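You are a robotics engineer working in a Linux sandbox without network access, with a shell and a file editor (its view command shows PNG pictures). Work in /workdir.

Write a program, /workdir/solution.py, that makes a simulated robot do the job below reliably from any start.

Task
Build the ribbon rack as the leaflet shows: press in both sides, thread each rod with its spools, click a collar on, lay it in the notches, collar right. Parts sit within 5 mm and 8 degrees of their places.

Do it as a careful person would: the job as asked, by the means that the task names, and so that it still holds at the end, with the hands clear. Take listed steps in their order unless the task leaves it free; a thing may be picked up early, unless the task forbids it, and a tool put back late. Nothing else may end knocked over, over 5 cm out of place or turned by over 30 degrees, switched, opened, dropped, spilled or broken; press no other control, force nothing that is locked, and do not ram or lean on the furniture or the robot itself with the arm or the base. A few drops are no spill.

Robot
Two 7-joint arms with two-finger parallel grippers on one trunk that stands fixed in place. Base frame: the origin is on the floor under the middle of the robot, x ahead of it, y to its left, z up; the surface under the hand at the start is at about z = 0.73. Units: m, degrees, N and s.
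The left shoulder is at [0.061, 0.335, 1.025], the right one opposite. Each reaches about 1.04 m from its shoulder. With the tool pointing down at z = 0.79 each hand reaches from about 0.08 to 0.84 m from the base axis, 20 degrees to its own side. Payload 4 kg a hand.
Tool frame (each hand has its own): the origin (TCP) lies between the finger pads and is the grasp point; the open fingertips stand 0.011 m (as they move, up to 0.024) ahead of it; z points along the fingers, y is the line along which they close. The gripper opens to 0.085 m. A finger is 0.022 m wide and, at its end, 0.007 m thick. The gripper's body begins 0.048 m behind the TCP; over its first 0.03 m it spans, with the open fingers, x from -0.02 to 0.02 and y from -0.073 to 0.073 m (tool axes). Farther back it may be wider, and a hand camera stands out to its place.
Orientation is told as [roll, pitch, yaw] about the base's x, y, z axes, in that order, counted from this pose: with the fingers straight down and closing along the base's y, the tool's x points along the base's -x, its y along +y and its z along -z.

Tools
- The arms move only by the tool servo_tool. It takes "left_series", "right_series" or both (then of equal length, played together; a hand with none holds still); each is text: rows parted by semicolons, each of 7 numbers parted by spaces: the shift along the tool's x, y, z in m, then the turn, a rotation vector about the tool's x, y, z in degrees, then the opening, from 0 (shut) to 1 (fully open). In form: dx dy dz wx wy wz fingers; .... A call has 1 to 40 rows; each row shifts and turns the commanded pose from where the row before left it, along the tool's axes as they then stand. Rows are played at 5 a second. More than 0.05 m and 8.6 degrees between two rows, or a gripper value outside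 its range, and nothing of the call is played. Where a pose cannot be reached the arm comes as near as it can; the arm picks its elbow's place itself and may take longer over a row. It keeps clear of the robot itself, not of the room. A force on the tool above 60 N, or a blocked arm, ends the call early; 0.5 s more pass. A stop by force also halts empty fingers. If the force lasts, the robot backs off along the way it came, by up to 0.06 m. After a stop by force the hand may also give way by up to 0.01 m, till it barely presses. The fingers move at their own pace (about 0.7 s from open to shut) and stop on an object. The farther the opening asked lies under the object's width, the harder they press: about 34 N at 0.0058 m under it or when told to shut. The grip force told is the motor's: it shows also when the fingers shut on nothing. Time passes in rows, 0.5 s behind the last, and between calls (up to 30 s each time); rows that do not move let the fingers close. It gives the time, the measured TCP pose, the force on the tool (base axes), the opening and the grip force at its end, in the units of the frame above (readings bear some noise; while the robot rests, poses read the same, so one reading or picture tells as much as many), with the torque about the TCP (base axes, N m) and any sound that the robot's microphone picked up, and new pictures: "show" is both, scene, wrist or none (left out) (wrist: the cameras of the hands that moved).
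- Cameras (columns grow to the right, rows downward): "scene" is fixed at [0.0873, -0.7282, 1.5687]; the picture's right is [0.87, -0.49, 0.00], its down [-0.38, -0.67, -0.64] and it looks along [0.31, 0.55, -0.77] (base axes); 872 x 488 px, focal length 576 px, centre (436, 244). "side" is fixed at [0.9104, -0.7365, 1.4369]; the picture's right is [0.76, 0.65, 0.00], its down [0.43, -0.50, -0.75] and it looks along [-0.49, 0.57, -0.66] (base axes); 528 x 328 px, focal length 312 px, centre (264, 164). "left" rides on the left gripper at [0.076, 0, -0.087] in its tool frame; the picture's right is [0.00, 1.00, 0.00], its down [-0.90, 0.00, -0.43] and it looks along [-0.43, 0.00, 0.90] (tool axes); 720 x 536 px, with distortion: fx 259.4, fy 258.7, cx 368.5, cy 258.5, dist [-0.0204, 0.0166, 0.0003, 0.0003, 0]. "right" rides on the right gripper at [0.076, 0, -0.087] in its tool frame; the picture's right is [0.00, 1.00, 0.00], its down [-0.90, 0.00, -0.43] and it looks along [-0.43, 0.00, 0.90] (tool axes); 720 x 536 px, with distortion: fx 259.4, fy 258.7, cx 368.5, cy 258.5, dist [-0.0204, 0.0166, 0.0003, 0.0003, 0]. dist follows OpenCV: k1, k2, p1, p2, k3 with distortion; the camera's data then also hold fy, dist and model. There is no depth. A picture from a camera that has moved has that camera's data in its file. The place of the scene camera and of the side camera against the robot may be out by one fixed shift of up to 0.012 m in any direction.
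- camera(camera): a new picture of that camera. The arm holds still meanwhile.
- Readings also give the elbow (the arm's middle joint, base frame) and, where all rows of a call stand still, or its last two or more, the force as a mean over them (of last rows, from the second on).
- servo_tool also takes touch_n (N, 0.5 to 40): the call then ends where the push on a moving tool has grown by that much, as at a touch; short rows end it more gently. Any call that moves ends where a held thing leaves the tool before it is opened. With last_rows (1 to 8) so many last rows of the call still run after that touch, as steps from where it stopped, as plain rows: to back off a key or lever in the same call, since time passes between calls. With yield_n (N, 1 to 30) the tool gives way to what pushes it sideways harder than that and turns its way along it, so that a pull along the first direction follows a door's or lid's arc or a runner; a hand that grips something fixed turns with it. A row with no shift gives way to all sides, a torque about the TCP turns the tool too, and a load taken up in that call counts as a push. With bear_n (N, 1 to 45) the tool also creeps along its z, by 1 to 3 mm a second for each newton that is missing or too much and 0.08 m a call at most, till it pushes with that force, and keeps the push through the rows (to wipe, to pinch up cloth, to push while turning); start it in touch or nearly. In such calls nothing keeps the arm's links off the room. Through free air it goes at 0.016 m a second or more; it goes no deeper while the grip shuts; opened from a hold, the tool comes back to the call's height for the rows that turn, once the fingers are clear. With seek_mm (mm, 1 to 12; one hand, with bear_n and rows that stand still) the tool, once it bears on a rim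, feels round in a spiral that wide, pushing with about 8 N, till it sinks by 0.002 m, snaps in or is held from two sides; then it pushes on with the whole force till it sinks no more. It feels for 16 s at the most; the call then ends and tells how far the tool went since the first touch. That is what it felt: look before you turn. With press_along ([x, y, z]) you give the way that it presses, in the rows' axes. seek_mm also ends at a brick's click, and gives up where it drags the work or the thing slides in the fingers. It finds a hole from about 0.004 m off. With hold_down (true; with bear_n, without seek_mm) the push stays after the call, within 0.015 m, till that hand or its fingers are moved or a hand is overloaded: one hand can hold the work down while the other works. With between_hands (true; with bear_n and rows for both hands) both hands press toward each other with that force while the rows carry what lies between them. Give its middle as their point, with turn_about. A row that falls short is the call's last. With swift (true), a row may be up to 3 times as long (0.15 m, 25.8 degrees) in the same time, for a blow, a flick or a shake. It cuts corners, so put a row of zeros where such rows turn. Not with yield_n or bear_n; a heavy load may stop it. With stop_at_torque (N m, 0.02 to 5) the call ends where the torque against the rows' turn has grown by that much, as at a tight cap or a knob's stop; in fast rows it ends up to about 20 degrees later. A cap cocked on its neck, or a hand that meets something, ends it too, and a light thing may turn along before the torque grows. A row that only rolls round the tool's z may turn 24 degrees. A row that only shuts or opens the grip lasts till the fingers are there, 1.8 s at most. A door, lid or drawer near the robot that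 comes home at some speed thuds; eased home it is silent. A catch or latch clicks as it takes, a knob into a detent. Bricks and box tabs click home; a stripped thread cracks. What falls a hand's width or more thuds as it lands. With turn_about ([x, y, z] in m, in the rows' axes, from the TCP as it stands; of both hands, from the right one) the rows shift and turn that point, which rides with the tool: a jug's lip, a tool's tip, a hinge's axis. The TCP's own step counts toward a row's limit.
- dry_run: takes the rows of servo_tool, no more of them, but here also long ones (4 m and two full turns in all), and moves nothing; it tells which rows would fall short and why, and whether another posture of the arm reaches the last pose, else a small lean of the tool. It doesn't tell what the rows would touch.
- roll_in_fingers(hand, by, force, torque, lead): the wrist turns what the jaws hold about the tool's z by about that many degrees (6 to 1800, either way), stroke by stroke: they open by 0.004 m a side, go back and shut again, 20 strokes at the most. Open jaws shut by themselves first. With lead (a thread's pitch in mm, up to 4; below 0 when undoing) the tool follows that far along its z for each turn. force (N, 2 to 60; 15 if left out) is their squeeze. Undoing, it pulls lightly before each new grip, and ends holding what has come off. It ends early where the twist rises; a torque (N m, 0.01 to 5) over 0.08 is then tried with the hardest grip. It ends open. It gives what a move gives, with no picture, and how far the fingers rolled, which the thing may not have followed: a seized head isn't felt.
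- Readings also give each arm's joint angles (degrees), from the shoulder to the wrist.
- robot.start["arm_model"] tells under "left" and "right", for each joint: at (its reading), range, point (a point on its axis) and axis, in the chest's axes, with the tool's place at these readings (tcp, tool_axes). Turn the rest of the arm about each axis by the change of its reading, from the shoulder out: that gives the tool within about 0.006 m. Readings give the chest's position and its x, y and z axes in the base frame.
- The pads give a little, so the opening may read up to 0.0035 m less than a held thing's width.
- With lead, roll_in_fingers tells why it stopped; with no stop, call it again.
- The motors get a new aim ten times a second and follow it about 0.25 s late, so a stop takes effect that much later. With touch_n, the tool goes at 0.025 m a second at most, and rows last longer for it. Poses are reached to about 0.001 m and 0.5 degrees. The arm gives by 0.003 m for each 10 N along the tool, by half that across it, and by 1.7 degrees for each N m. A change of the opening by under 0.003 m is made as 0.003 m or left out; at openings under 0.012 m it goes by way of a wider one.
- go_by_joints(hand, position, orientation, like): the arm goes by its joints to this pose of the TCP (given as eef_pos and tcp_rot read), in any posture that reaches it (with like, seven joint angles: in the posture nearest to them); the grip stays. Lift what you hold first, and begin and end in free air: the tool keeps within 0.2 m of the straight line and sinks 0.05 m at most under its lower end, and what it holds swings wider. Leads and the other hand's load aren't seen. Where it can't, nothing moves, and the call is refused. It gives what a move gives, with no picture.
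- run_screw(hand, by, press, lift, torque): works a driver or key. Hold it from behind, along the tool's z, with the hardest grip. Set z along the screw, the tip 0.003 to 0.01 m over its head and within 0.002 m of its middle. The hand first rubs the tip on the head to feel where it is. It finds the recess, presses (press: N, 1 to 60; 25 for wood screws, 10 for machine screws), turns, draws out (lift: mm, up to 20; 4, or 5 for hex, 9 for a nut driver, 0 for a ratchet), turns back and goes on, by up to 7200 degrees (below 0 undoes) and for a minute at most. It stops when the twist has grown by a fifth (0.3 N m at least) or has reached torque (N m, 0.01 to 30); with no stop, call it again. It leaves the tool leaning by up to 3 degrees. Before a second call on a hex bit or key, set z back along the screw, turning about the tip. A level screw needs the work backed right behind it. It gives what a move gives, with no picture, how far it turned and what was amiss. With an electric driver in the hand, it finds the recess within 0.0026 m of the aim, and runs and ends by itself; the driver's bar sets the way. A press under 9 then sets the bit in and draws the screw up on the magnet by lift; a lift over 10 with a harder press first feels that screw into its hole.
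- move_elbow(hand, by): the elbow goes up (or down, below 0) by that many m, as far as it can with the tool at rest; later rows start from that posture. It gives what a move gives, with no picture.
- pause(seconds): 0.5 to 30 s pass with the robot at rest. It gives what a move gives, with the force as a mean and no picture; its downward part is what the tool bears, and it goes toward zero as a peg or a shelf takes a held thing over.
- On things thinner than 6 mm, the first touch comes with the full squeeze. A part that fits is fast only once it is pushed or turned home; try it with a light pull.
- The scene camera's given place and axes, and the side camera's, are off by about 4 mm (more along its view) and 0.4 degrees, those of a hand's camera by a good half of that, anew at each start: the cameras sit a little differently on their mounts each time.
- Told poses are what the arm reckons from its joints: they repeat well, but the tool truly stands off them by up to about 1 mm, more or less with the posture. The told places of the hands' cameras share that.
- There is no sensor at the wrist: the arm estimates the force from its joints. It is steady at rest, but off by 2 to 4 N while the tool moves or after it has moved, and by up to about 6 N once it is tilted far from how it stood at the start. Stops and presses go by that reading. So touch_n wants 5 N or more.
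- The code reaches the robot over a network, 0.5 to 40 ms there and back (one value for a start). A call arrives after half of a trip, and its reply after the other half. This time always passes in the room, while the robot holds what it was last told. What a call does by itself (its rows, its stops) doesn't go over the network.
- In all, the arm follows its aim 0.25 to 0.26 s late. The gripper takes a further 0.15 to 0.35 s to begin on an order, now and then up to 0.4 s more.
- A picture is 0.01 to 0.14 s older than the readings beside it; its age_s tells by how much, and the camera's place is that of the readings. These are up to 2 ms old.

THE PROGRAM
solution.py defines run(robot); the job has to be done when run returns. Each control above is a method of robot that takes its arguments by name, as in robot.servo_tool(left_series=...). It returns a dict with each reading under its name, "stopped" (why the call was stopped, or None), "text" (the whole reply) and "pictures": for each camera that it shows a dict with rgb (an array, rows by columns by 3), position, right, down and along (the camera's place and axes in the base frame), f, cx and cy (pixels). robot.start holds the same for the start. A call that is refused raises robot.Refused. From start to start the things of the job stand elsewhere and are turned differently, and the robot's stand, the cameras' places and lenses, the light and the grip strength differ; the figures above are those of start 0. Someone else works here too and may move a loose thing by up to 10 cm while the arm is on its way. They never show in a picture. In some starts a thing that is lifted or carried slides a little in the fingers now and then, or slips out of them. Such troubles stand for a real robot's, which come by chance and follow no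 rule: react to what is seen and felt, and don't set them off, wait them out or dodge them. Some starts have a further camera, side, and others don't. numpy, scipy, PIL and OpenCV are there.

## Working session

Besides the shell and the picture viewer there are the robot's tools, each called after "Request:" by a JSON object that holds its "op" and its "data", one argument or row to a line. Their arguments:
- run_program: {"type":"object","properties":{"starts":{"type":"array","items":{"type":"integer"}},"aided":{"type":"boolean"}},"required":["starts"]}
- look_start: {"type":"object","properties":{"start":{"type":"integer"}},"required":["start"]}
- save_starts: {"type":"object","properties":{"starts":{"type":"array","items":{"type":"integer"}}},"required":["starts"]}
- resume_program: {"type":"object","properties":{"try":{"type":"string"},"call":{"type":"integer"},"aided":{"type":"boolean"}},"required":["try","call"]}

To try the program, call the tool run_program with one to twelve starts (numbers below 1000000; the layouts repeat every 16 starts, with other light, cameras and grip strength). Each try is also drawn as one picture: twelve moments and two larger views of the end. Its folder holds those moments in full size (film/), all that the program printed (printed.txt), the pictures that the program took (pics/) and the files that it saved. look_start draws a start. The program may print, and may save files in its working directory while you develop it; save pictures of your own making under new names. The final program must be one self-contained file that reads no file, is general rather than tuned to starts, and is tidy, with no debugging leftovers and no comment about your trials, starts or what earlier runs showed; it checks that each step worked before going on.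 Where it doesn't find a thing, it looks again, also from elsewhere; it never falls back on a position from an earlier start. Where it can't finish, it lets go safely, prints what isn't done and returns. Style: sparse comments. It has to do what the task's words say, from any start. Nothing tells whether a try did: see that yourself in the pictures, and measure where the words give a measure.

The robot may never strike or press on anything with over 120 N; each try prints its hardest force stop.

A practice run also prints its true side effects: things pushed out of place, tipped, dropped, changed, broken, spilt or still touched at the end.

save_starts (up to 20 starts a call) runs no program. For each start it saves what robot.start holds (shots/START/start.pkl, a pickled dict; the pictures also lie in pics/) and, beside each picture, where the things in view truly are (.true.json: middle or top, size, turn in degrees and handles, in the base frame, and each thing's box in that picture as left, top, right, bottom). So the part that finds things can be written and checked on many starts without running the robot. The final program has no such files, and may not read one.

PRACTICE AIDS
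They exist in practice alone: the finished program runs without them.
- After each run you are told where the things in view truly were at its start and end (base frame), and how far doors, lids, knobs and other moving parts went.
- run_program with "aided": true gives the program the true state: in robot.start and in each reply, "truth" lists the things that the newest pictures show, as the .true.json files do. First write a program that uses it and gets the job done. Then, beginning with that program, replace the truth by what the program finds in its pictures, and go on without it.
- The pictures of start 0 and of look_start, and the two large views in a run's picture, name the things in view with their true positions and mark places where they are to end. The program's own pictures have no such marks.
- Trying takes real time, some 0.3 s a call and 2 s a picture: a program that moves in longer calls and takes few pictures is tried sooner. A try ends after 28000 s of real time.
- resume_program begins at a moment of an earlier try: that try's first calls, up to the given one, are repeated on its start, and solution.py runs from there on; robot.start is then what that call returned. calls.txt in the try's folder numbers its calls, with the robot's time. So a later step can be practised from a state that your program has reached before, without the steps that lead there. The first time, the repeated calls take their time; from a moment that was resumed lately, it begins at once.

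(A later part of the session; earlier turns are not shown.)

```bash
cd /workdir && cat src/60_job.py
```

```text
# ---------------------------------------------------------------- looking, taking and placing

# Where the cameras go and what they look at, in mm from the foot of the base.
LEAFLET_VIEW = (-20, -90, 330), (160, -110, 30)
VIEWS = {"right": [((70, -260, 330), (-10, -300, 0)), ((-150, -230, 330), (-20, -220, 0)),
                   ((-190, 60, 300), (0, 130, 20)), ((30, -20, 320), (0, 160, 20))],
         "left": [((-170, 220, 310), (0, 200, 20)), ((-40, 390, 320), (0, 330, 0)), ((10, 340, 310), (0, 120, 20)),
                  ((130, 170, 350), (20, 160, 20))]}


class Hands:
    def __init__(self, robot):
        self.robot, self.scene = robot, Scene()
        self.arms = {name: Arm(robot, name) for name in ("left", "right")}
        self.active = self.aimed = None
        self.random = np.random.default_rng(0)

    @property
    def holder(self):
        return next((arm for arm in self.arms.values() if arm.held), None)

    def obstacles(self, *but):
        if not self.scene.kit:
            return [box((200, 1200), (-1000, 1000), (700, 900))]
        return self.scene.obstacles(*but) + [TABLE.at(self.scene.kit)]

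    def check(self, arm, stopped=None):
        """Raises if the load is gone or the move was stopped."""
        if arm.held and arm.gap < arm.width - 6 * MM:
            part, arm.held = arm.held, None
            part.pose = None
            raise Trouble(f"the {part} slipped out of the fingers")
        if arm.held:
            arm.held.pose = arm.pose @ arm.hold
        if stopped:
            raise Trouble(f"the {arm.name} arm was stopped")

    def park(self, arm):
        aside = np.copysign(0.3, arm.shoulder[1])
        self.go(arm, Pose(arm.shoulder + [0.4, aside, -0.02], leaning(180, 5)), arm.opening)

    def travel(self, arm, goal, opening=None):
        for other in self.arms.values():
            if other is not arm and self.active is not arm:
                self.park(other)
        self.active = arm
        self.go(arm, goal, opening or arm.opening)

    def go(self, arm, goal, opening):
        beads, obstacles = arm.beads() if arm.held else arm.beads(opening), self.obstacles(arm.held)
        for bulge in (0, 0.6, 1.1):
            path = route(arm, goal, bulge, beads, obstacles)
            if opening != arm.opening and path[0].p[2] > arm.pose.p[2] + 5 * MM:
                self.check(arm, arm.move(path[0]))
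            arm.opening = opening
            if arm.reaches(path):
                self.check(arm, arm.move(*path))
                break
        else:
            height = max(pose.p[2] for pose in path) + 0.07
            self.check(arm, arm.shift((height - arm.pose.p[2]) * UP, speed=0.2))
            self.check(arm, arm.swing_to(goal.shifted((height - goal.p[2]) * UP)))
            self.check(arm, arm.move(goal))
        if norm(arm.pose.p - goal.p) > 0.01:
            raise Trouble(f"the {arm.name} arm fell short")

    def shoot(self, arm):
        shot = Shot(self.robot.camera(camera=arm.name)["pictures"][arm.name], arm)
        arm.bias += arm.pose.twist_to(shot.tool)
        return shot

    def view(self, arm, eye, target, stray=0.0):
        eye = eye + stray * self.random.uniform(-1, 1, 3) * [1, 1, 0.4]
        self.travel(arm, viewpoint(arm, eye, target, self.obstacles(arm.held)), None if arm.held else FULL_GAP)
        return self.shoot(arm)

    def tour(self, stray):
        arms = sorted(self.arms.values(), key=lambda arm: arm is not self.active)
        return [self.view(arm, *self.scene.kit @ mm(*view), stray) for arm in arms for view in VIEWS[arm.name]]

    def confirm(self, arm, part, slide):
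        """Measures the part from where the hand is. Raises if it is in view but not there."""
        support = self.scene.fit(part, [self.shoot(arm)], slide)
        if support is not None and support < part.sure:
            raise Trouble(f"the {part} is not where it should be")

    def plan(self, part, goals):
        plans = [plan_grasp(self.scene, arm, part, goals) for arm in self.arms.values()]
        return cheapest(plan._replace(cost=plan.cost + 0.15 * (plan.arm is not self.active)) for plan in plans)

    def take(self, plan):
        """Picks the part up and lifts it clear. Returns the arm that holds it."""
        _, arm, part, tool, width, opening, _ = plan
        if not arm:
            raise Trouble("there is no room to take the next part")
        self.aimed, grasp = tool, part.pose.local(tool.p)
        self.travel(arm, tool.shifted(0.06 * way_in(tool)), max(opening, 0.05))
        self.confirm(arm, part, 6 * MM)
        tool = Pose([*(part.pose @ grasp)[:2], tool.p[2]], tool.R)
        arm.opening = opening
        self.check(arm, arm.move(*(tool.shifted(back * way_in(tool)) for back in (0.06, 0.03)), speed=0.05))
        if arm.move(tool, speed=0.025, touch_n=9) and norm(arm.pose.p - tool.p) < 3 * MM:
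            arm.shift(2.5 * MM * UP)
        if norm(arm.pose.p - tool.p) < 5 * MM:
            arm.set_fingers(width - 8 * MM if isinstance(part, Spool) else 0)
        if not width - 4 * MM < arm.gap < width + 2.5 * MM:
            arm.set_fingers(opening)
            arm.shift(0.06 * way_in(tool))
            raise Trouble(f"the {part} was missed")
        arm.held, arm.width, arm.origin = part, width, part.pose
        arm.hold = arm.pose.inv @ part.pose
        if isinstance(part, Ring) and arm.hold.axis[2] > 0:
            arm.hold = arm.hold @ spun(AHEAD, 180)
        arm.hold = centred(part, arm.hold)
        self.check(arm, arm.move(*way_out(arm, self.scene.obstacles(part), 0.05), speed=0.06))
        return arm

    def fetch(self, parts, goals):
        """Returns the arm that holds one of these parts, taking the handiest if none does."""
        if self.holder and self.holder.held not in parts:
            self.put_away(self.holder)
            raise Trouble("the hand was not free")
        return self.holder or self.take(cheapest(self.plan(part, goals) for part in parts))

    def measure(self, arm, target):
        """Finds afresh how the load sits in the fingers, and where its target stands."""
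        shot, part, fits = self.shoot(arm), arm.held, []
        slips = mm(0, -11, 11, -22, 22, -33, 33) if isinstance(part, Rod) else [0]
        for pitch, slip, slide in [(0, 0, 3), *itertools.product((0, -15, 15, -35, 35), slips, [16])]:
            part.pose = shot.tool @ PADS @ spun(LEFT, pitch) @ PADS.inv @ arm.hold.advanced(slip)
            guess = Guess(part, (4, 0.5, 4), (0.3, 4, 0.3), shot.tool.R, (shot.tool @ PADS).p)
            support = adjust([guess], [shot], self.scene.parts, slide * MM, (5, 3, 2, 1.5))[0][0]
            doubt = 0.004 * slide + 0.001 * abs(pitch) + abs(slip) + 0.05 * self.scene.miscoloured(part, [shot])
            fits.append((support - doubt, part.pose))
        support, part.pose = max(fits, key=lambda fit: fit[0])
        if support > 0.3:
            arm.hold = shot.tool.inv @ part.pose
        self.check(arm)
        if support <= 0.3:
            raise Trouble(f"the {part} cannot be made out in the fingers")
        support = self.scene.fit(target, [shot], 3 * MM) if target else None
        if support is not None and support < 0.35 and not isinstance(target, Block):
            raise Trouble(f"the {target} is not where it should be")

    def aim(self, arm, goal):
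        """The nearest tool pose that has the load at the goal."""
        now = arm.pose @ arm.hold
        return Pose(goal.p, goal.R if isinstance(arm.held, Side) else swing(now.axis, goal.axis) @ now.R) @ arm.hold.inv

    def bring(self, arm, goals, hover, target=None):
        """Brings the load to `hover` from one of its goals and lines it up. Returns the tool pose for letting go."""
        part = arm.held
        for _ in range(4):
            _, tool, chosen = plan_release(self.scene, arm, part, arm.pose, arm.hold, arm.width, goals())
            if not tool:
                raise Trouble(f"there is no way to put the {part} in its place")
            self.aimed, over = tool, tool.shifted(hover(tool))
            if norm(arm.pose.twist_to(over) * [1, 1, 1, 0.1, 0.1, 0.1]) > 0.03:
                self.travel(arm, over)
            else:
                self.check(arm, arm.move(over, speed=0.1))
            self.measure(arm, target)
            better = self.aim(arm, goals()[chosen][1])
            if norm(tool.twist_to(better) * [1, 1, 1, 0.1, 0.1, 0.1]) < 5 * MM:
                return better
        raise Trouble(f"the {part} could not be lined up")

    def lower(self, arm, tool, entry, slack):
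        """Sinks the load to the tool pose, slowly where it enters, and feels round if it lands over `slack` too high."""
        across = unit(tool.R[:, 1] * [1, 1, 0])
        misses = sorted(itertools.product(range(-4, 5), range(-2, 3)), key=lambda cell: np.hypot(0.55 * cell[0], cell[1]))
        for miss in 1.4 * MM * np.array(misses[:23]) @ [np.cross(across, UP), across]:
            over = lambda height: tool.shifted(miss + height * UP)
            height = arm.pose.p[2] - tool.p[2]
            start = min(height, entry + 5 * MM)
            self.check(arm, arm.move(over(height), over(start), speed=0.06))
            if not arm.move(over(max(start - 11 * MM, 0)), speed=0.012, touch_n=6):
                arm.shift((tool.p[2] - arm.pose.p[2]) * UP, speed=0.025, touch_n=8)
            self.check(arm)
            if arm.pose.p[2] - tool.p[2] < slack:
                return
            self.check(arm, arm.shift(7 * MM * UP))
        raise Trouble(f"the {arm.held} does not go in")

    def press(self, arm, travel):
        """Pushes straight down till something snaps home or bears the full push, then takes the push off."""
        rest, floor = arm.force, arm.pose.p[2] - travel
        arm.heard, home = "", False
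        for _ in range(45):
            push = arm.force - rest
            home = "snap" in arm.heard or push[2] > 51
            if home or arm.pose.p[2] < floor:
                break
            if arm.shift(-2.5 * MM * UP):
                break
        for _ in range(6):
            push = arm.force - rest
            if push[2] < 4:
                break
            arm.shift(0.45 * MM * push[2] * UP)
        return home or "snap" in arm.heard

    def let_go(self, arm, pose, rise=0.05):
        part, arm.held = arm.held, None
        arm.set_fingers(arm.width + 2 * PLAY)
        part.pose = pose
        self.check(arm, arm.shift(rise * way_in(arm.pose)))

    def put(self, arm, goals, entry=0.0, target=None):
        """Sets the load down at one of the goals, `entry` deep into a hole there."""
        part = arm.held
        tool = self.bring(arm, goals, lambda tool: (entry + 0.018) * UP, target)
        self.lower(arm, tool, entry, entry - 6 * MM if entry else 8 * MM)
        self.let_go(arm, min((goal for _, goal in goals()), key=lambda goal: norm(goal.p - part.pose.p)))
        self.confirm(arm, part, 4 * MM)

    def put_away(self, arm):
        """Frees the hand: sets its load back where it came from, or else on the mat."""
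        part = arm.held
        socket = isinstance(part, Side) or isinstance(part, Rod) and self.scene.block_of(Rod(arm.origin))
        with contextlib.suppress(Trouble):
            spots = [(0, arm.origin)] if socket else free_spots(self.scene, part, 4)
            self.put(arm, lambda: spots, 18 * MM if socket else 0.0)
        if arm.held:
            with contextlib.suppress(Trouble):
                spot = free_spots(self.scene, part, 1)[0][1]
                self.travel(arm, arm.pose.shifted(Pose(spot @ part.pose.local(part.centre)).p - part.centre + 0.1 * UP))
            arm.shift((self.scene.kit.p[2] + 0.02 - arm.pose.p[2]) * UP, speed=0.025, touch_n=6)
            self.let_go(arm, None)


# ---------------------------------------------------------------- the job

class Builder(Hands):
    def __init__(self, robot):
        super().__init__(robot)
        self.doubtful, self.checked, self.setbacks = False, False, 0

    @property
    def stray(self):
        """How far to move off the usual viewpoints."""
        return 0.025 * min(self.setbacks, 3)

    def survey(self):
        self.scene = scene = Scene()
        right, arms = self.arms["right"], list(self.arms.values())
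        first = self.view(right, vec(0.55, -0.08, 1.16), vec(0.58, -0.08, 0.75), self.stray)
        calibrate_on_pads(right, [first])
        scene.anchor([first])
        leaflet = self.view(right, *scene.kit @ mm(*LEAFLET_VIEW), self.stray)
        shots = [first, leaflet] + self.tour(self.stray)
        for arm in arms:
            calibrate_on_pads(arm, [shot for shot in shots if shot.arm is arm])
        scene.calibrate(shots, arms, 15 * MM)
        scene.lay_out()
        scene.read_leaflet(leaflet)
        scene.search(shots)
        scene.calibrate(shots, arms)

    def look_again(self):
        shots = self.tour(self.stray)
        self.scene.review(shots)
        self.scene.search(shots)
        if self.scene.missing:
            raise Trouble("not found: " + ", ".join(map(str, self.scene.missing)))

    def plan_standing(self, rod, pose):
        """The best plan to stand the rod in a free block, were it to lie at this pose."""
        scene, true_pose = self.scene, rod.pose
        rod.pose, others = pose, scene.solids(rod, *scene.blocks)
        seats = [block.seat for block in scene.blocks if clearance([block.seat.advanced(0.02)], rod.beads, others)[0] > 2 * MM]
        plan = self.plan(rod, [(norm(seat.p - pose.p), seat) for seat in seats])
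        rod.pose = true_pose
        return plan

    def stand_rod(self, rods):
        """Stands one of these rods in a block, or first lays it where it can be taken for that."""
        scene, plans = self.scene, []
        for rod in rods:
            plan = self.plan_standing(rod, rod.pose)
            if plan.cost > 2.8:
                spots = [(cost + self.plan_standing(rod, pose).cost / 2, pose) for cost, pose in free_spots(scene, rod, 6)]
                plan = cheapest([plan, self.plan(rod, spots)])
            pinned = clearance([rod.pose.shifted(8 * MM * UP)], rod.beads, scene.solids(rod))[0] < -2 * MM
            plans.append(plan._replace(cost=plan.cost + 1.5 * pinned))
        plan = cheapest(plans)
        arm, block = self.take(plan), scene.block_of(Rod(plan.goal))
        if block:
            self.put(arm, lambda: [(0, block.seat)], 18 * MM, block)
        else:
            self.put(arm, lambda: [(0, plan.goal)])

    def press_side(self, place):
        base = self.scene.base
        goals = lambda: [(0, base.seat(place))]
        arm = self.fetch(self.scene.sides, goals())
        tool = self.bring(arm, goals, lambda tool: 0.024 * UP - 0.35 * Base.SEATS[place].p * LEFT, base)
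        self.lower(arm, tool, 10 * MM, 5 * MM)
        if not self.press(arm, 0.034):
            raise Trouble("the side does not snap in")
        self.scene.sides.remove(arm.held)
        base.filled.append(place)
        self.let_go(arm, None)
        self.confirm(arm, base, 3 * MM)

    def thread(self, rod):
        scene, index = self.scene, len(rod.rings)
        rod.pose = scene.block_of(rod).seat
        rings = [ring for ring in scene.rings if ring.colour == scene.rows[rod.row][index]]
        is_spool = isinstance(rings[0], Spool)
        lifts = mm(4, 12, 22, 35) if is_spool else mm(3, 12)
        goals = lambda: [(40 * lift, rod.ring_pose(index, rings[0]).advanced(lift)) for lift in lifts]
        arm = self.fetch(rings, goals())
        ring = arm.held
        entry = lambda tool: rod.tip[2] + ring.HEIGHT / 2 * MM - (tool @ arm.hold).p[2]
        aside = lambda tool: -(ring.RADIUS + 30) * MM * unit(tool.R[:, 0] * [1, 1, 0])
        tool = self.bring(arm, goals, lambda tool: (entry(tool) + 0.012) * UP + aside(tool), rod)
        self.lower(arm, tool, entry(tool), 8 * MM if is_spool else entry(tool) - 5 * MM)
        scene.rings.remove(ring)
        rod.rings.append(ring)
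        self.let_go(arm, None, rod.tip[2] + 0.035 - arm.pose.p[2])
        self.confirm(arm, rod, 3 * MM)

    def click_collar(self, rod):
        """Presses the collar home with a fingertip on each side of the rod."""
        gap, options = 15 * MM, []
        top = rod.pose @ mm(0, 0, rod.level(len(rod.rings)))
        for arm, tilt in itertools.product(self.arms.values(), (0, 10, 20, 30)):
            lowest = Pose(vec(5 * MM * (tilt > 0), 0, -fingertip(gap)))
            tools = [Pose(top, leaning(azimuth, tilt)) @ lowest for azimuth in range(0, 360, 10)]
            costs = rate(self.scene, arm, tools, [gap], self.scene.obstacles(rod), 0.04)
            costs += tilt / 50 + 0.5 * (arm is not self.active) + arm.effort(arm.pose, tools)
            options.append((costs.min(), arm, tools[costs.argmin()]))
        cost, arm, tool = min(options, key=lambda option: option[0])
        if cost == np.inf:
            raise Trouble("the collar is out of reach")
        self.aimed = tool
        self.travel(arm, tool.shifted(0.035 * UP), gap)
        arm.move(tool.shifted(6 * MM * UP), speed=0.025, touch_n=8)
        pressed = self.press(arm, arm.pose.p[2] - tool.p[2] + 5 * MM)
        rod.fastened = pressed and arm.pose.p[2] - tool.p[2] < 5 * MM
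        self.check(arm, arm.shift(0.04 * UP))
        if not rod.fastened:
            raise Trouble("the collar does not click on")

    def lay(self, rod):
        base = self.scene.base
        goals = lambda: [(0, base.notches(rod.row))]
        self.put(self.fetch([rod], goals()), goals, 17 * MM, base)

    def inspect(self):
        """Looks the finished rack over."""
        scene, rack = self.scene, self.scene.base.pose
        shots = [self.view(self.active, rack @ mm(*eye), rack @ mm(0, 0, 50), self.stray)
                 for eye in ((-130, -90, 270), (-130, 90, 270), (20, 0, 310))]
        scene.review(shots)
        if scene.missing or not all(scene.is_laid(rod) and scene.shows_colours(rod, shots) for rod in scene.rods):
            raise Trouble("the rack does not look as it should")
        self.checked = True

    def left_to_do(self):
        scene = self.scene
        tasks = [f"press in the {place} side" for place in Base.SEATS if place not in scene.base.filled]
        for row, name in enumerate(("back", "middle", "front")):
            rod = next((rod for rod in scene.rods if rod.row == row), Rod())
            tasks += [f"thread the {name} rod"] * (len(rod.rings) < 4) + [f"click its collar on"] * (not rod.fastened)
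            tasks += [f"lay the {name} rod in its notches"] * (not scene.is_laid(rod))
        return tasks or ["look the rack over"]

    def step(self):
        """Does the next thing that the state of the kit asks for."""
        scene = self.scene
        if not scene.rows:
            return self.survey()
        if not self.holder and (self.doubtful or scene.missing):
            self.doubtful = False
            return self.look_again()
        loose = [rod for rod in scene.rods if not rod.fastened and not scene.block_of(rod)]
        if loose:
            return self.put_away(self.holder) if self.holder else self.stand_rod(loose)
        for place in Base.SEATS:
            if place not in scene.base.filled:
                return self.press_side(place)
        for row in range(3):
            rod = min(scene.rods, key=lambda rod: (rod.row != row, rod.row is not None, rod.pose.p[0]))
            rod.row = row
            if len(rod.rings) < len(scene.rows[row]):
                return self.thread(rod)
            if not rod.fastened:
                return self.click_collar(rod)
            if not scene.is_laid(rod) or self.holder and self.holder.held is rod:
                return self.lay(rod)
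        return self.inspect()

    def work(self):
        """Returns why the job was given up, or None once it is done."""
        fewest, failed_holding = np.inf, False
        for _ in range(150):
            try:
                if failed_holding and self.holder and self.setbacks > 1:
                    self.put_away(self.holder)
                self.step()
                failed_holding = False
            except (Trouble, self.robot.Refused) as trouble:
                self.doubtful, self.setbacks, failed_holding = True, self.setbacks + 1, bool(self.holder)
                if self.aimed:
                    self.active.shunned.append(self.aimed)
                    self.aimed = None
                if self.setbacks > 9:
                    return trouble
            if self.checked:
                return None
            remaining = len(self.left_to_do()) + len(self.scene.rings) - sum(map(bool, map(self.scene.block_of, self.scene.rods))) / 4
            if self.scene.rows and remaining < fewest:
                fewest, self.setbacks = remaining, 0
        return "there is no headway"

    def withdraw(self):
        for arm in self.arms.values():
            with contextlib.suppress(Trouble, self.robot.Refused):
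                if arm.held:
                    self.put_away(arm)
            with contextlib.suppress(Trouble, self.robot.Refused):
                self.park(arm)


def run(robot):
    builder = Builder(robot)
    reason = builder.work()
    builder.withdraw()
    if reason:
        print(f"Given up, since {reason}. Still to do: {', '.join(builder.left_to_do())}.")
```

```bash
cd /workdir && cat dev/debug.py dev/off.py dev/bench.py dev/resume.py dev/sum.sh /tmp/sub.py; ls; ls tries 2>/dev/null | tail -20
```

```text
# ---- development logging
import pickle, time, traceback, copy
np.set_printoptions(precision=1, suppress=True, linewidth=200)
_LOG = open("log.txt", "w")
_B = [None]
_N = [0]
def _now():
    return max(a.reading["time_s"] for a in _B[0].arms.values()) if _B[0] else 0
def LOG(*a):
    print("%6.1f" % _now(), *a, file=_LOG, flush=True)
def _kit(p):
    return (_B[0].scene.kit.local(p) * 1e3) if _B[0].scene.kit else p * 1e3
def _att(t):
    back = -t.axis
    return "az%d tilt%d cam%+.1f" % (np.degrees(np.arctan2(back[1], back[0])) % 360, angle(back, UP), t.R[2, 0])
def _wrap(cls, name):
    def deco(f):
        old = getattr(cls, name)
        setattr(cls, name, lambda self, *a, **k: f(old, self, *a, **k))
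    return deco
@_wrap(Hands, "__init__")
def _(old, self, robot):
    old(self, robot); _B[0] = self
    pickle.dump({k: (v if k != "pictures" else {n: {a: b for a, b in p.items() if a != "rgb"} for n, p in v.items()}) for k, v in robot.start.items()}, open("start.pkl", "wb"))
@_wrap(Hands, "shoot")
def _(old, self, arm):
    p = self.robot.camera(camera=arm.name)["pictures"][arm.name]
    s = Shot(p, arm); s.n = _N[0]; _N[0] += 1; arm.bias += arm.pose.twist_to(s.tool)
    pickle.dump(dict(hand=arm.name, pic=p, read={k: v for k, v in arm.reading.items() if k not in ("pictures", "truth")},
                     state=pickle.dumps(_plain((self.scene, arm.held, arm.hold, arm.mount, arm.width)))), open("s%03d.pkl" % s.n, "wb"))
    LOG("  shot", s.n, arm.name, "bias", arm.bias[:3] * 1e3, "j", arm.joints.round())
    return s
def _plain(x, memo=None):
    memo = {} if memo is None else memo
    if isinstance(x, (list, tuple)): return [_plain(v, memo) for v in x]
    if isinstance(x, dict): return {k: _plain(v, memo) for k, v in x.items()}
    if isinstance(x, (Part, Pose, Scene)):
        if id(x) not in memo:
            memo[id(x)] = d = {"__class__": type(x).__name__}
            d.update({k: _plain(v, memo) for k, v in vars(x).items()})
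        return memo[id(x)]
    return x
@_wrap(Arm, "note")
def _(old, self, r):
    out = old(self, r)
    h = [t for t in r["text"].splitlines() if t.startswith("heard")]
    _LAST.append("%s F%s g%.1f" % (_kit(self.pose.p), self.force, self.gap * 1e3))
    if out or h or _VERBOSE[0]: LOG("    ", self.name, _kit(self.pose.p), "F", self.force, "gap %.1f" % (self.gap * 1e3), out or "", *h)
    return out
_VERBOSE = [0]
_REV = [0]
@_wrap(Scene, "review")
def _(old, self, shots):
    k = len(_ADJ); known = [p for p in self.movable if p.pose]; old(self, shots); LOG("  review", *_ADJ[k:], "lost", *[p for p in known if not p.pose])
@_wrap(Arm, "swing_to")
def _(old, self, t):
    LOG("  SWING", self.name, self.joints.round(), self.postures([t])[0].round()); r = old(self, t)
    if r: LOG("  swing:", r[:400])
    return r
@_wrap(Arm, "reaches")
def _(old, self, path):
    robot = self.robot
    class P:
        def dry_run(_, **k):
            r = robot.dry_run(**k)
            if "would fall short" in r["text"]: LOG("  dry:", r["text"][:600].replace("\n", " | "), "of", len(list(k.values())[0].split(";")))
            return r
    self.robot = P()
    try: return old(self, path)
    finally: self.robot = robot
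@_wrap(Scene, "fit")
def _(old, self, part, shots, *a, **k):
    p0 = part.centre; r = old(self, part, shots, *a, **k)
    if len(shots) < 2 or _REV[0]: LOG("  fit", part, _ADJ[-1], "moved", (part.centre - p0) * 1e3, "tilt %.1f" % angle(part.pose.axis, UP))
    return r
@_wrap(Hands, "measure")
def _(old, self, arm, target):
    h0 = arm.hold
    try: return old(self, arm, target)
    finally:
        if arm.held:
            c = h0.local(PADS.p); d = h0.twist_to(arm.hold)
            LOG("  measure", _att(arm.pose), "hold", (arm.hold @ c - PADS.p) * 1e3, np.degrees(d[3:]), "gap %.1f" % (arm.gap * 1e3), "supports", *_ADJ[-7:])
_ADJ = []
_adjust = adjust
def adjust(*a, **k):
    r = _adjust(*a, **k); _ADJ.append("%d/%d" % (r[0][0] * 100, r[1][0])); return r
@_wrap(Hands, "take")
def _(old, self, p):
    if p.arm: LOG("  TAKE", p.part, _kit(p.part.centre), "%.2f" % p.cost, p.arm.name, _att(p.tool), "in part", p.part.pose.local(p.tool.p) * 1e3, "open %d" % (p.opening * 1e3))
    try: return old(self, p)
    except Trouble:
        if p.arm: LOG("  take failed:", _LAST[-6:])
        raise
_LAST = []
@_wrap(Scene, "search")
def _(old, self, shots):
    before = self.missing; old(self, shots)
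    if len(before) < 10: LOG("  search", *["%s %s" % (p, p.pose and (_kit(p.centre), p.pose.axis.round(2))) for p in before])
    else: LOG("  search missing", *self.missing, "| rods", *[(_kit(p.pose.p), _kit(p.tip)) for p in self.rods if p.pose])
for _name in ("lower", "press"):
    @_wrap(Hands, _name)
    def _(old, self, arm, *a, _name=_name, **k):
        _VERBOSE[0] = 1
        try: r = old(self, arm, *a, **k)
        finally: _VERBOSE[0] = 0
        LOG("  " + _name, r); return r
for _name in [n for n, f in vars(Builder).items() if callable(f) and n not in ("__init__", "step", "left_to_do", "work")] + ["put_away"]:
    @_wrap(Builder, _name)
    def _(old, self, *a, _name=_name, **k):
        LOG(_name.upper(), *[x if not isinstance(x, list) else len(x) for x in a])
        try: return old(self, *a, **k)
        except (Trouble, self.robot.Refused) as e: LOG("TROUBLE", _name, e); _TR.append("%d:%s" % (_now(), e)); raise
_TR = []
_run = run
def run(robot):
    try: _run(robot)
    except Exception: LOG(traceback.format_exc()); print(traceback.format_exc()[-400:])
    print("OK" if _B[0].checked else "FAIL", _TR)
    LOG("END", [str(p) for p in _B[0].scene.missing], "cpu %.0f" % time.process_time())
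import sys,glob,time,pickle; sys.path.insert(0,'/workdir')
from lib0 import tile,save
for _f in sorted(glob.glob('/workdir/src/*.py')): exec(compile(open(_f).read(),_f,'exec'))
np.set_printoptions(precision=2,suppress=True,linewidth=170)
SURV=sorted(glob.glob('/workdir/runs/00[89]_start*/survey.pkl'),key=lambda f:int(f.split('start')[1].split('/')[0])%16)
def survey(i):
    D=pickle.load(open(SURV[i],'rb'))
    class R: start=dict(D['start'],pictures={})
    from lib0 import load
    n=int(SURV[i].split('start')[1].split('/')[0]); R.start['pictures']=load(n)['pictures']
    A={h:Arm(R,h) for h in('left','right')}; S=[]
    for s in D['shots']:
        A[s['hand']].reading=s['read']; S.append(Shot(s['pic'],A[s['hand']]))
    b=np.array([t for t in D['truth'] if 'side' in t['name']][0]['centre'])+[-.004,.125,0]; b[2]=.757
    return A,S,D['truth'],b
def draw(shot,parts,scenery=None,k=2,crop=None):
    im=cv2.resize(np.clip(shot.image,0,255).astype(np.uint8),None,fx=k,fy=k,interpolation=cv2.INTER_CUBIC)
    for p in parts:
        P,uv,n=shot.trace(p,[s for q in (scenery or parts) if q is not p for s in q.solids])
        for u in uv: cv2.circle(im,tuple(np.round((u+.5)*k-.5).astype(int)),0 if k<2 else 1,(0,255,255),-1)
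    if crop is not None:
        c,r=crop; u=((shot.project(np.array(c))+.5)*k).astype(int); im=cv2.copyMakeBorder(im,2000,2000,2000,2000,0); u=np.clip(u,-1000,2500)+2000
        im=im[u[1]-r:u[1]+r,u[0]-r:u[0]+r]
    return im
def _rebuild(x, memo):
    if isinstance(x, list): return [_rebuild(v, memo) for v in x]
    if isinstance(x, dict) and "__class__" in x:
        if id(x) not in memo:
            memo[id(x)] = o = object.__new__(globals()[x["__class__"]])
            o.__dict__.update({k: _rebuild(v, memo) for k, v in x.items() if k != "__class__"})
        return memo[id(x)]
    if isinstance(x, dict): return {k: _rebuild(v, memo) for k, v in x.items()}
    return x
_ARMS = {}
def shot_of(run, n):
    """(shot, scene) as they were when picture n of that run was taken"""
    run = sorted(glob.glob('/workdir/runs/%s' % run))[-1]
    if run not in _ARMS:
        st = pickle.load(open(run + '/start.pkl', 'rb'))
        class R: start = st
        _ARMS[run] = {h: Arm(R, h) for h in ('left', 'right')}
    s = pickle.load(open(run + '/s%03d.pkl' % n, 'rb')); a = _ARMS[run][s['hand']]; a.reading = s['read']
    W, a.held, a.hold, a.mount, a.width = _rebuild(pickle.loads(s['state']), {})
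    shot = Shot(s['pic'], a); a.bias = np.zeros(6); a.bias = a.pose.twist_to(shot.tool)
    return shot, W
def show(run, ns, name='v/x.png', k=2, r=None, cols=2, raw=False, gain=1.0):
    ims = []
    for n in ns:
        s, W = shot_of(run, n); s.image = s.image * gain
        if s.arm.held: s.arm.held.pose = s.tool @ s.arm.hold
        crop = (s.tool.advanced(0.02).p, r) if r else None
        if raw: ims.append(draw(s, [], k=k, crop=crop))
        ims.append(draw(s, W.parts, k=k, crop=crop))
    save('/workdir/' + name, tile(ims, cols))
exec(open('/workdir/dev/off.py').read())
import os
def fresh(run, ns=range(10)):
    run = sorted(glob.glob('/workdir/runs/%s' % run))[-1]
    st = pickle.load(open(run + '/start.pkl', 'rb'))
    class R: start = st
    A = {h: Arm(R, h) for h in ('left', 'right')}; S = []
    for n in ns:
        s = pickle.load(open(run + '/s%03d.pkl' % n, 'rb')); a = A[s['hand']]; a.reading = s['read']; S.append(Shot(s['pic'], a))
    return A, S
def front(name):
    """the survey up to the rod search"""
    if name.isdigit(): A, S, T, b = survey(int(name))
    else: A, S = fresh(name)
    arms = list(A.values()); f = '/tmp/F_%s.pkl' % name
    if os.path.exists(f):
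        W, m = pickle.load(open(f, 'rb'))
        for a, x in zip(arms, m): a.mount = x
        return A, S, W
    W = Scene(); calibrate_on_pads(A['right'], S[:1]); W.anchor(S[:1])
    for a in arms: calibrate_on_pads(a, [s for s in S if s.arm is a])
    W.fit(W.base, S, 5 * MM); W.calibrate(S, arms); W.lay_out()
    W.rings += [Spool(c) for c in list(HUES) * 2]
    corners = W.kit @ grid(*np.transpose(MAT)).reshape(-1, 3)
    W.search_rests(Chart(S, corners.min(0), corners.max(0)), (Base, Side, Spool), 0)
    pickle.dump((W, [a.mount for a in arms]), open(f, 'wb'))
    return A, S, W
NAMES = [str(i) for i in range(16)] + ['012_start%d' % i for i in (0, 1, 4, 5, 7, 20)]
"""usage: resume.py RUN N  -> builds solution.py that goes on from picture N of that run"""
import sys, pickle, base64, subprocess, os
run, n = sys.argv[1], int(sys.argv[2]); d = '/workdir/runs/' + run
shots = [pickle.load(open(d + '/s%03d.pkl' % i, 'rb')) for i in range(n + 1)]
last = {s['hand']: s['state'] for s in shots}
st = pickle.load(open(d + '/start.pkl', 'rb'))
blob = base64.b64encode(pickle.dumps((last, shots[-1]['hand'], st))).decode()
cams = [l for l in open(d + '/calls.txt') if 'camera' in l]
open('/workdir/dev/_res.py', 'w').write('''
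import base64
def _rebuild(x, memo):
    if isinstance(x, list): return [_rebuild(v, memo) for v in x]
    if isinstance(x, dict) and "__class__" in x:
        if id(x) not in memo:
            memo[id(x)] = o = object.__new__(globals()[x["__class__"]])
            o.__dict__.update({k: _rebuild(v, memo) for k, v in x.items() if k != "__class__"})
        return memo[id(x)]
    if isinstance(x, dict): return {k: _rebuild(v, memo) for k, v in x.items()}
    return x
_init0 = Builder.__init__
def _init(self, robot):
    last, hand, st = pickle.loads(base64.b64decode("%s"))
    now = robot.start; robot.start = st; _init0(self, robot); robot.start = now
    r = robot.pause(seconds=0.5)
    for h, a in self.arms.items():
        W, held, hold, a.mount, width = _rebuild(pickle.loads(last[h]), {}); a.reading = r; a.opening = a.gap
        if h == hand:
            self.scene, self.active = W, a
            if held: a.held, a.hold, a.width, a.origin, a.opening = held, hold, width, held.pose, (width - 8 * MM if isinstance(held, Spool) else 0)
Builder.__init__ = _init
''' % blob)
subprocess.run(['/workdir/mk.sh', 'dev/_res.py'] + sys.argv[3:]); print('call', cams[n - len(shots) + (len(shots))].split()[0])
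#!/bin/sh
# short view of a run's log
grep -v "   shot \|    fit \|   fit \|  measure\|^ *[0-9.]*      \|lower None\|press True" /workdir/runs/$1/log.txt | cut -c1-${2:-190}
def sub(f, a, b):
    f='/workdir/src/'+[x for x in __import__('os').listdir('/workdir/src') if x.startswith(str(f)) and x.endswith('.py')][0]
    s=open(f).read(); assert s.count(a)==1, (f,s.count(a),a); open(f,'w').write(s.replace(a,b))
__pycache__
dev
lib0.py
mk.sh
mont.py
pics
runs
shots
solution.py
src
start0
v
```

```bash
cd /workdir && sh dev/sum.sh 017_start62 230 | tail -60
```

```text
1026.6 LOOK_AGAIN
1073.8   review 36/44 57/44 44/44 59/44 0/0 0/0 43/44 66/44 74/1780 76/1827 64/1621 68/1530 lost
1073.8   search
1073.8 LAY rod
1073.8 TROUBLE lay there is no room to take the next part
1073.8 LOOK_AGAIN
1127.2   review 0/0 52/44 44/44 52/44 48/44 47/44 44/44 58/44 74/1802 78/1556 68/1606 61/1338 lost
1127.2   search
1127.2 LAY rod
1127.2 TROUBLE lay there is no room to take the next part
1127.2 LOOK_AGAIN
1177.2   review 38/44 49/44 45/44 45/44 0/0 0/0 43/44 72/44 76/1877 77/1762 65/1608 68/1808 lost
1177.2   search
1177.2 LAY rod
1177.2 TROUBLE lay there is no room to take the next part
1177.2 LOOK_AGAIN
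1217.6   review 0/0 53/44 56/44 61/44 51/44 65/9 46/44 61/44 75/1718 76/1707 62/1517 66/1242 lost
1217.6   search
1217.6 LAY rod
1217.6 TROUBLE lay there is no room to take the next part
1217.6 LOOK_AGAIN
1276.5   review 45/44 73/44 44/44 60/44 0/0 57/44 56/44 75/44 75/1818 76/1938 66/1694 67/1633 lost
1276.5   search
1276.5 LAY rod
1276.5 TROUBLE lay there is no room to take the next part
1276.5 LOOK_AGAIN
1276.5   dry: right hand would fall short: row 7, 8, 9, 10, 11, 12, 13, 14, 15 (row 7: joint 6 at its end (1 is at the shoulder); short by 0.021 m and 10.0 degrees; another posture of the arm reaches the last pose) of 15
1276.5   dry: right hand would fall short: row 5, 6, 7, 8, 9, 10, 11, 12, 13, 14, 15, 16 (row 5: joint 6, 7 at its end (1 is at the shoulder); short by 0.028 m and 13.0 degrees; another posture of the arm reaches the last pose) of
1276.5   dry: right hand would fall short: row 4, 5, 6, 7, 8, 9, 10, 11, 12, 13, 14, 15 (row 4: joint 6, 7 at its end (1 is at the shoulder); short by 0.007 m and 2.0 degrees; another posture of the arm reaches the last pose) of 1
1281.3   SWING right [ -14.   60. -115.   37.  -50.  118. -176.] [  5.  49.   0.   0. -27. 147.  27.]
1281.3   swing: it found no way there; nothing moved
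1281.3 TROUBLE look_again the right arm was stopped
1281.3 LOOK_AGAIN
1281.3   dry: right hand would fall short: row 4, 5, 6, 7, 8, 9, 10, 11, 12, 13, 14 (row 4: joint 6 at its end (1 is at the shoulder); short by 0.011 m and 12.0 degrees; another posture of the arm reaches the last pose) of 14
1281.3   dry: right hand would fall short: row 4, 5, 6, 7, 8, 9, 10, 11, 12, 13, 14 (row 4: joint 6 at its end (1 is at the shoulder); short by 0.047 m and 17.0 degrees; another posture of the arm reaches the last pose) of 14
1281.3   dry: right hand would fall short: row 4, 5, 6, 7, 8, 9, 10, 11, 12, 13, 14 (row 4: joint 6, 7 at its end (1 is at the shoulder); short by 0.051 m and 10.0 degrees; another posture of the arm reaches the last pose) of 14
1282.3   SWING right [ -13.   59. -115.   36.  -50.  118. -175.] [ 11.  33.   0.  26. -26. 131. 101.]
1282.3   swing: it found no way there; nothing moved
1282.3 TROUBLE look_again the right arm was stopped
1282.3 LOOK_AGAIN
1282.3   dry: right hand would fall short: row 4, 5, 6, 7, 8, 9, 10, 11, 12 (row 4: joint 6 at its end (1 is at the shoulder); short by 0.024 m and 21.0 degrees; another posture of the arm reaches the last pose) of 12
1282.3   dry: right hand would fall short: row 3, 4, 5, 6, 7, 8, 9, 10, 11, 12 (row 3: joint 6, 7 at its end (1 is at the shoulder); short by 0.027 m and 9.0 degrees; another posture of the arm reaches the last pose) of 12
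1282.3   dry: right hand would fall short: row 4, 5, 6, 7, 8, 9, 10, 11, 12, 13 (row 4: joint 6, 7 at its end (1 is at the shoulder); short by 0.077 m and 16.0 degrees; another posture of the arm reaches the last pose) of 13
1283.3   SWING right [ -13.   58. -115.   36.  -50.  118. -175.] [  9.  47.   0.   0. -31. 146.  73.]
1283.3   swing: it found no way there; nothing moved
1283.3 TROUBLE look_again the right arm was stopped
1283.3 LOOK_AGAIN
1283.3   dry: right hand would fall short: row 4, 5, 6, 7, 8, 9, 10, 11, 12, 13 (row 4: joint 6 at its end (1 is at the shoulder); short by 0.029 m and 21.0 degrees; another posture of the arm reaches the last pose) of 13
1283.3   dry: right hand would fall short: row 3, 4, 5, 6, 7, 8, 9, 10, 11, 12, 13 (row 3: joint 6, 7 at its end (1 is at the shoulder); short by 0.019 m and 6.0 degrees; another posture of the arm reaches the last pose) of 13
1283.3   dry: right hand would fall short: row 4, 5, 6, 7, 8, 9, 10, 11, 12, 13, 14 (row 4: joint 6, 7 at its end (1 is at the shoulder); short by 0.053 m and 10.0 degrees; another posture of the arm reaches the last pose) of 14
1284.4   SWING right [ -14.   57. -112.   35.  -47.  117. -175.] [  5.  36.   0.  14. -22. 137. 110.]
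1284.4   swing: it found no way there; nothing moved
1284.4 TROUBLE look_again the right arm was stopped
1284.4 WITHDRAW
1285.6   dry: right hand would fall short: row 2, 3, 4, 5, 6, 7, 8, 9, 10, 11, 12 (row 2: joint 6, 7 at its end (1 is at the shoulder); short by 0.044 m and 17.0 degrees; another posture of the arm reaches the last pose) of 12
1285.6   dry: right hand would fall short: row 3, 4, 5, 6, 7, 8, 9, 10, 11, 12 (row 3: joint 6, 7 at its end (1 is at the shoulder); short by 0.079 m and 16.0 degrees; another posture of the arm reaches the last pose) of 12
1285.6   dry: right hand would fall short: row 3, 4, 5, 6, 7, 8, 9, 10, 11, 12, 13, 14 (row 3: joint 6, 7 at its end (1 is at the shoulder); short by 0.01 m and 1.0 degrees; another posture of the arm reaches the last pose) of 14
1286.4   SWING right [ -14.   56. -112.   34.  -47.  118. -175.] [-39.  41.   0.   0.   4. 135. -36.]
1286.4   swing: it found no way there; nothing moved
1286.4 END [] cpu 98
```

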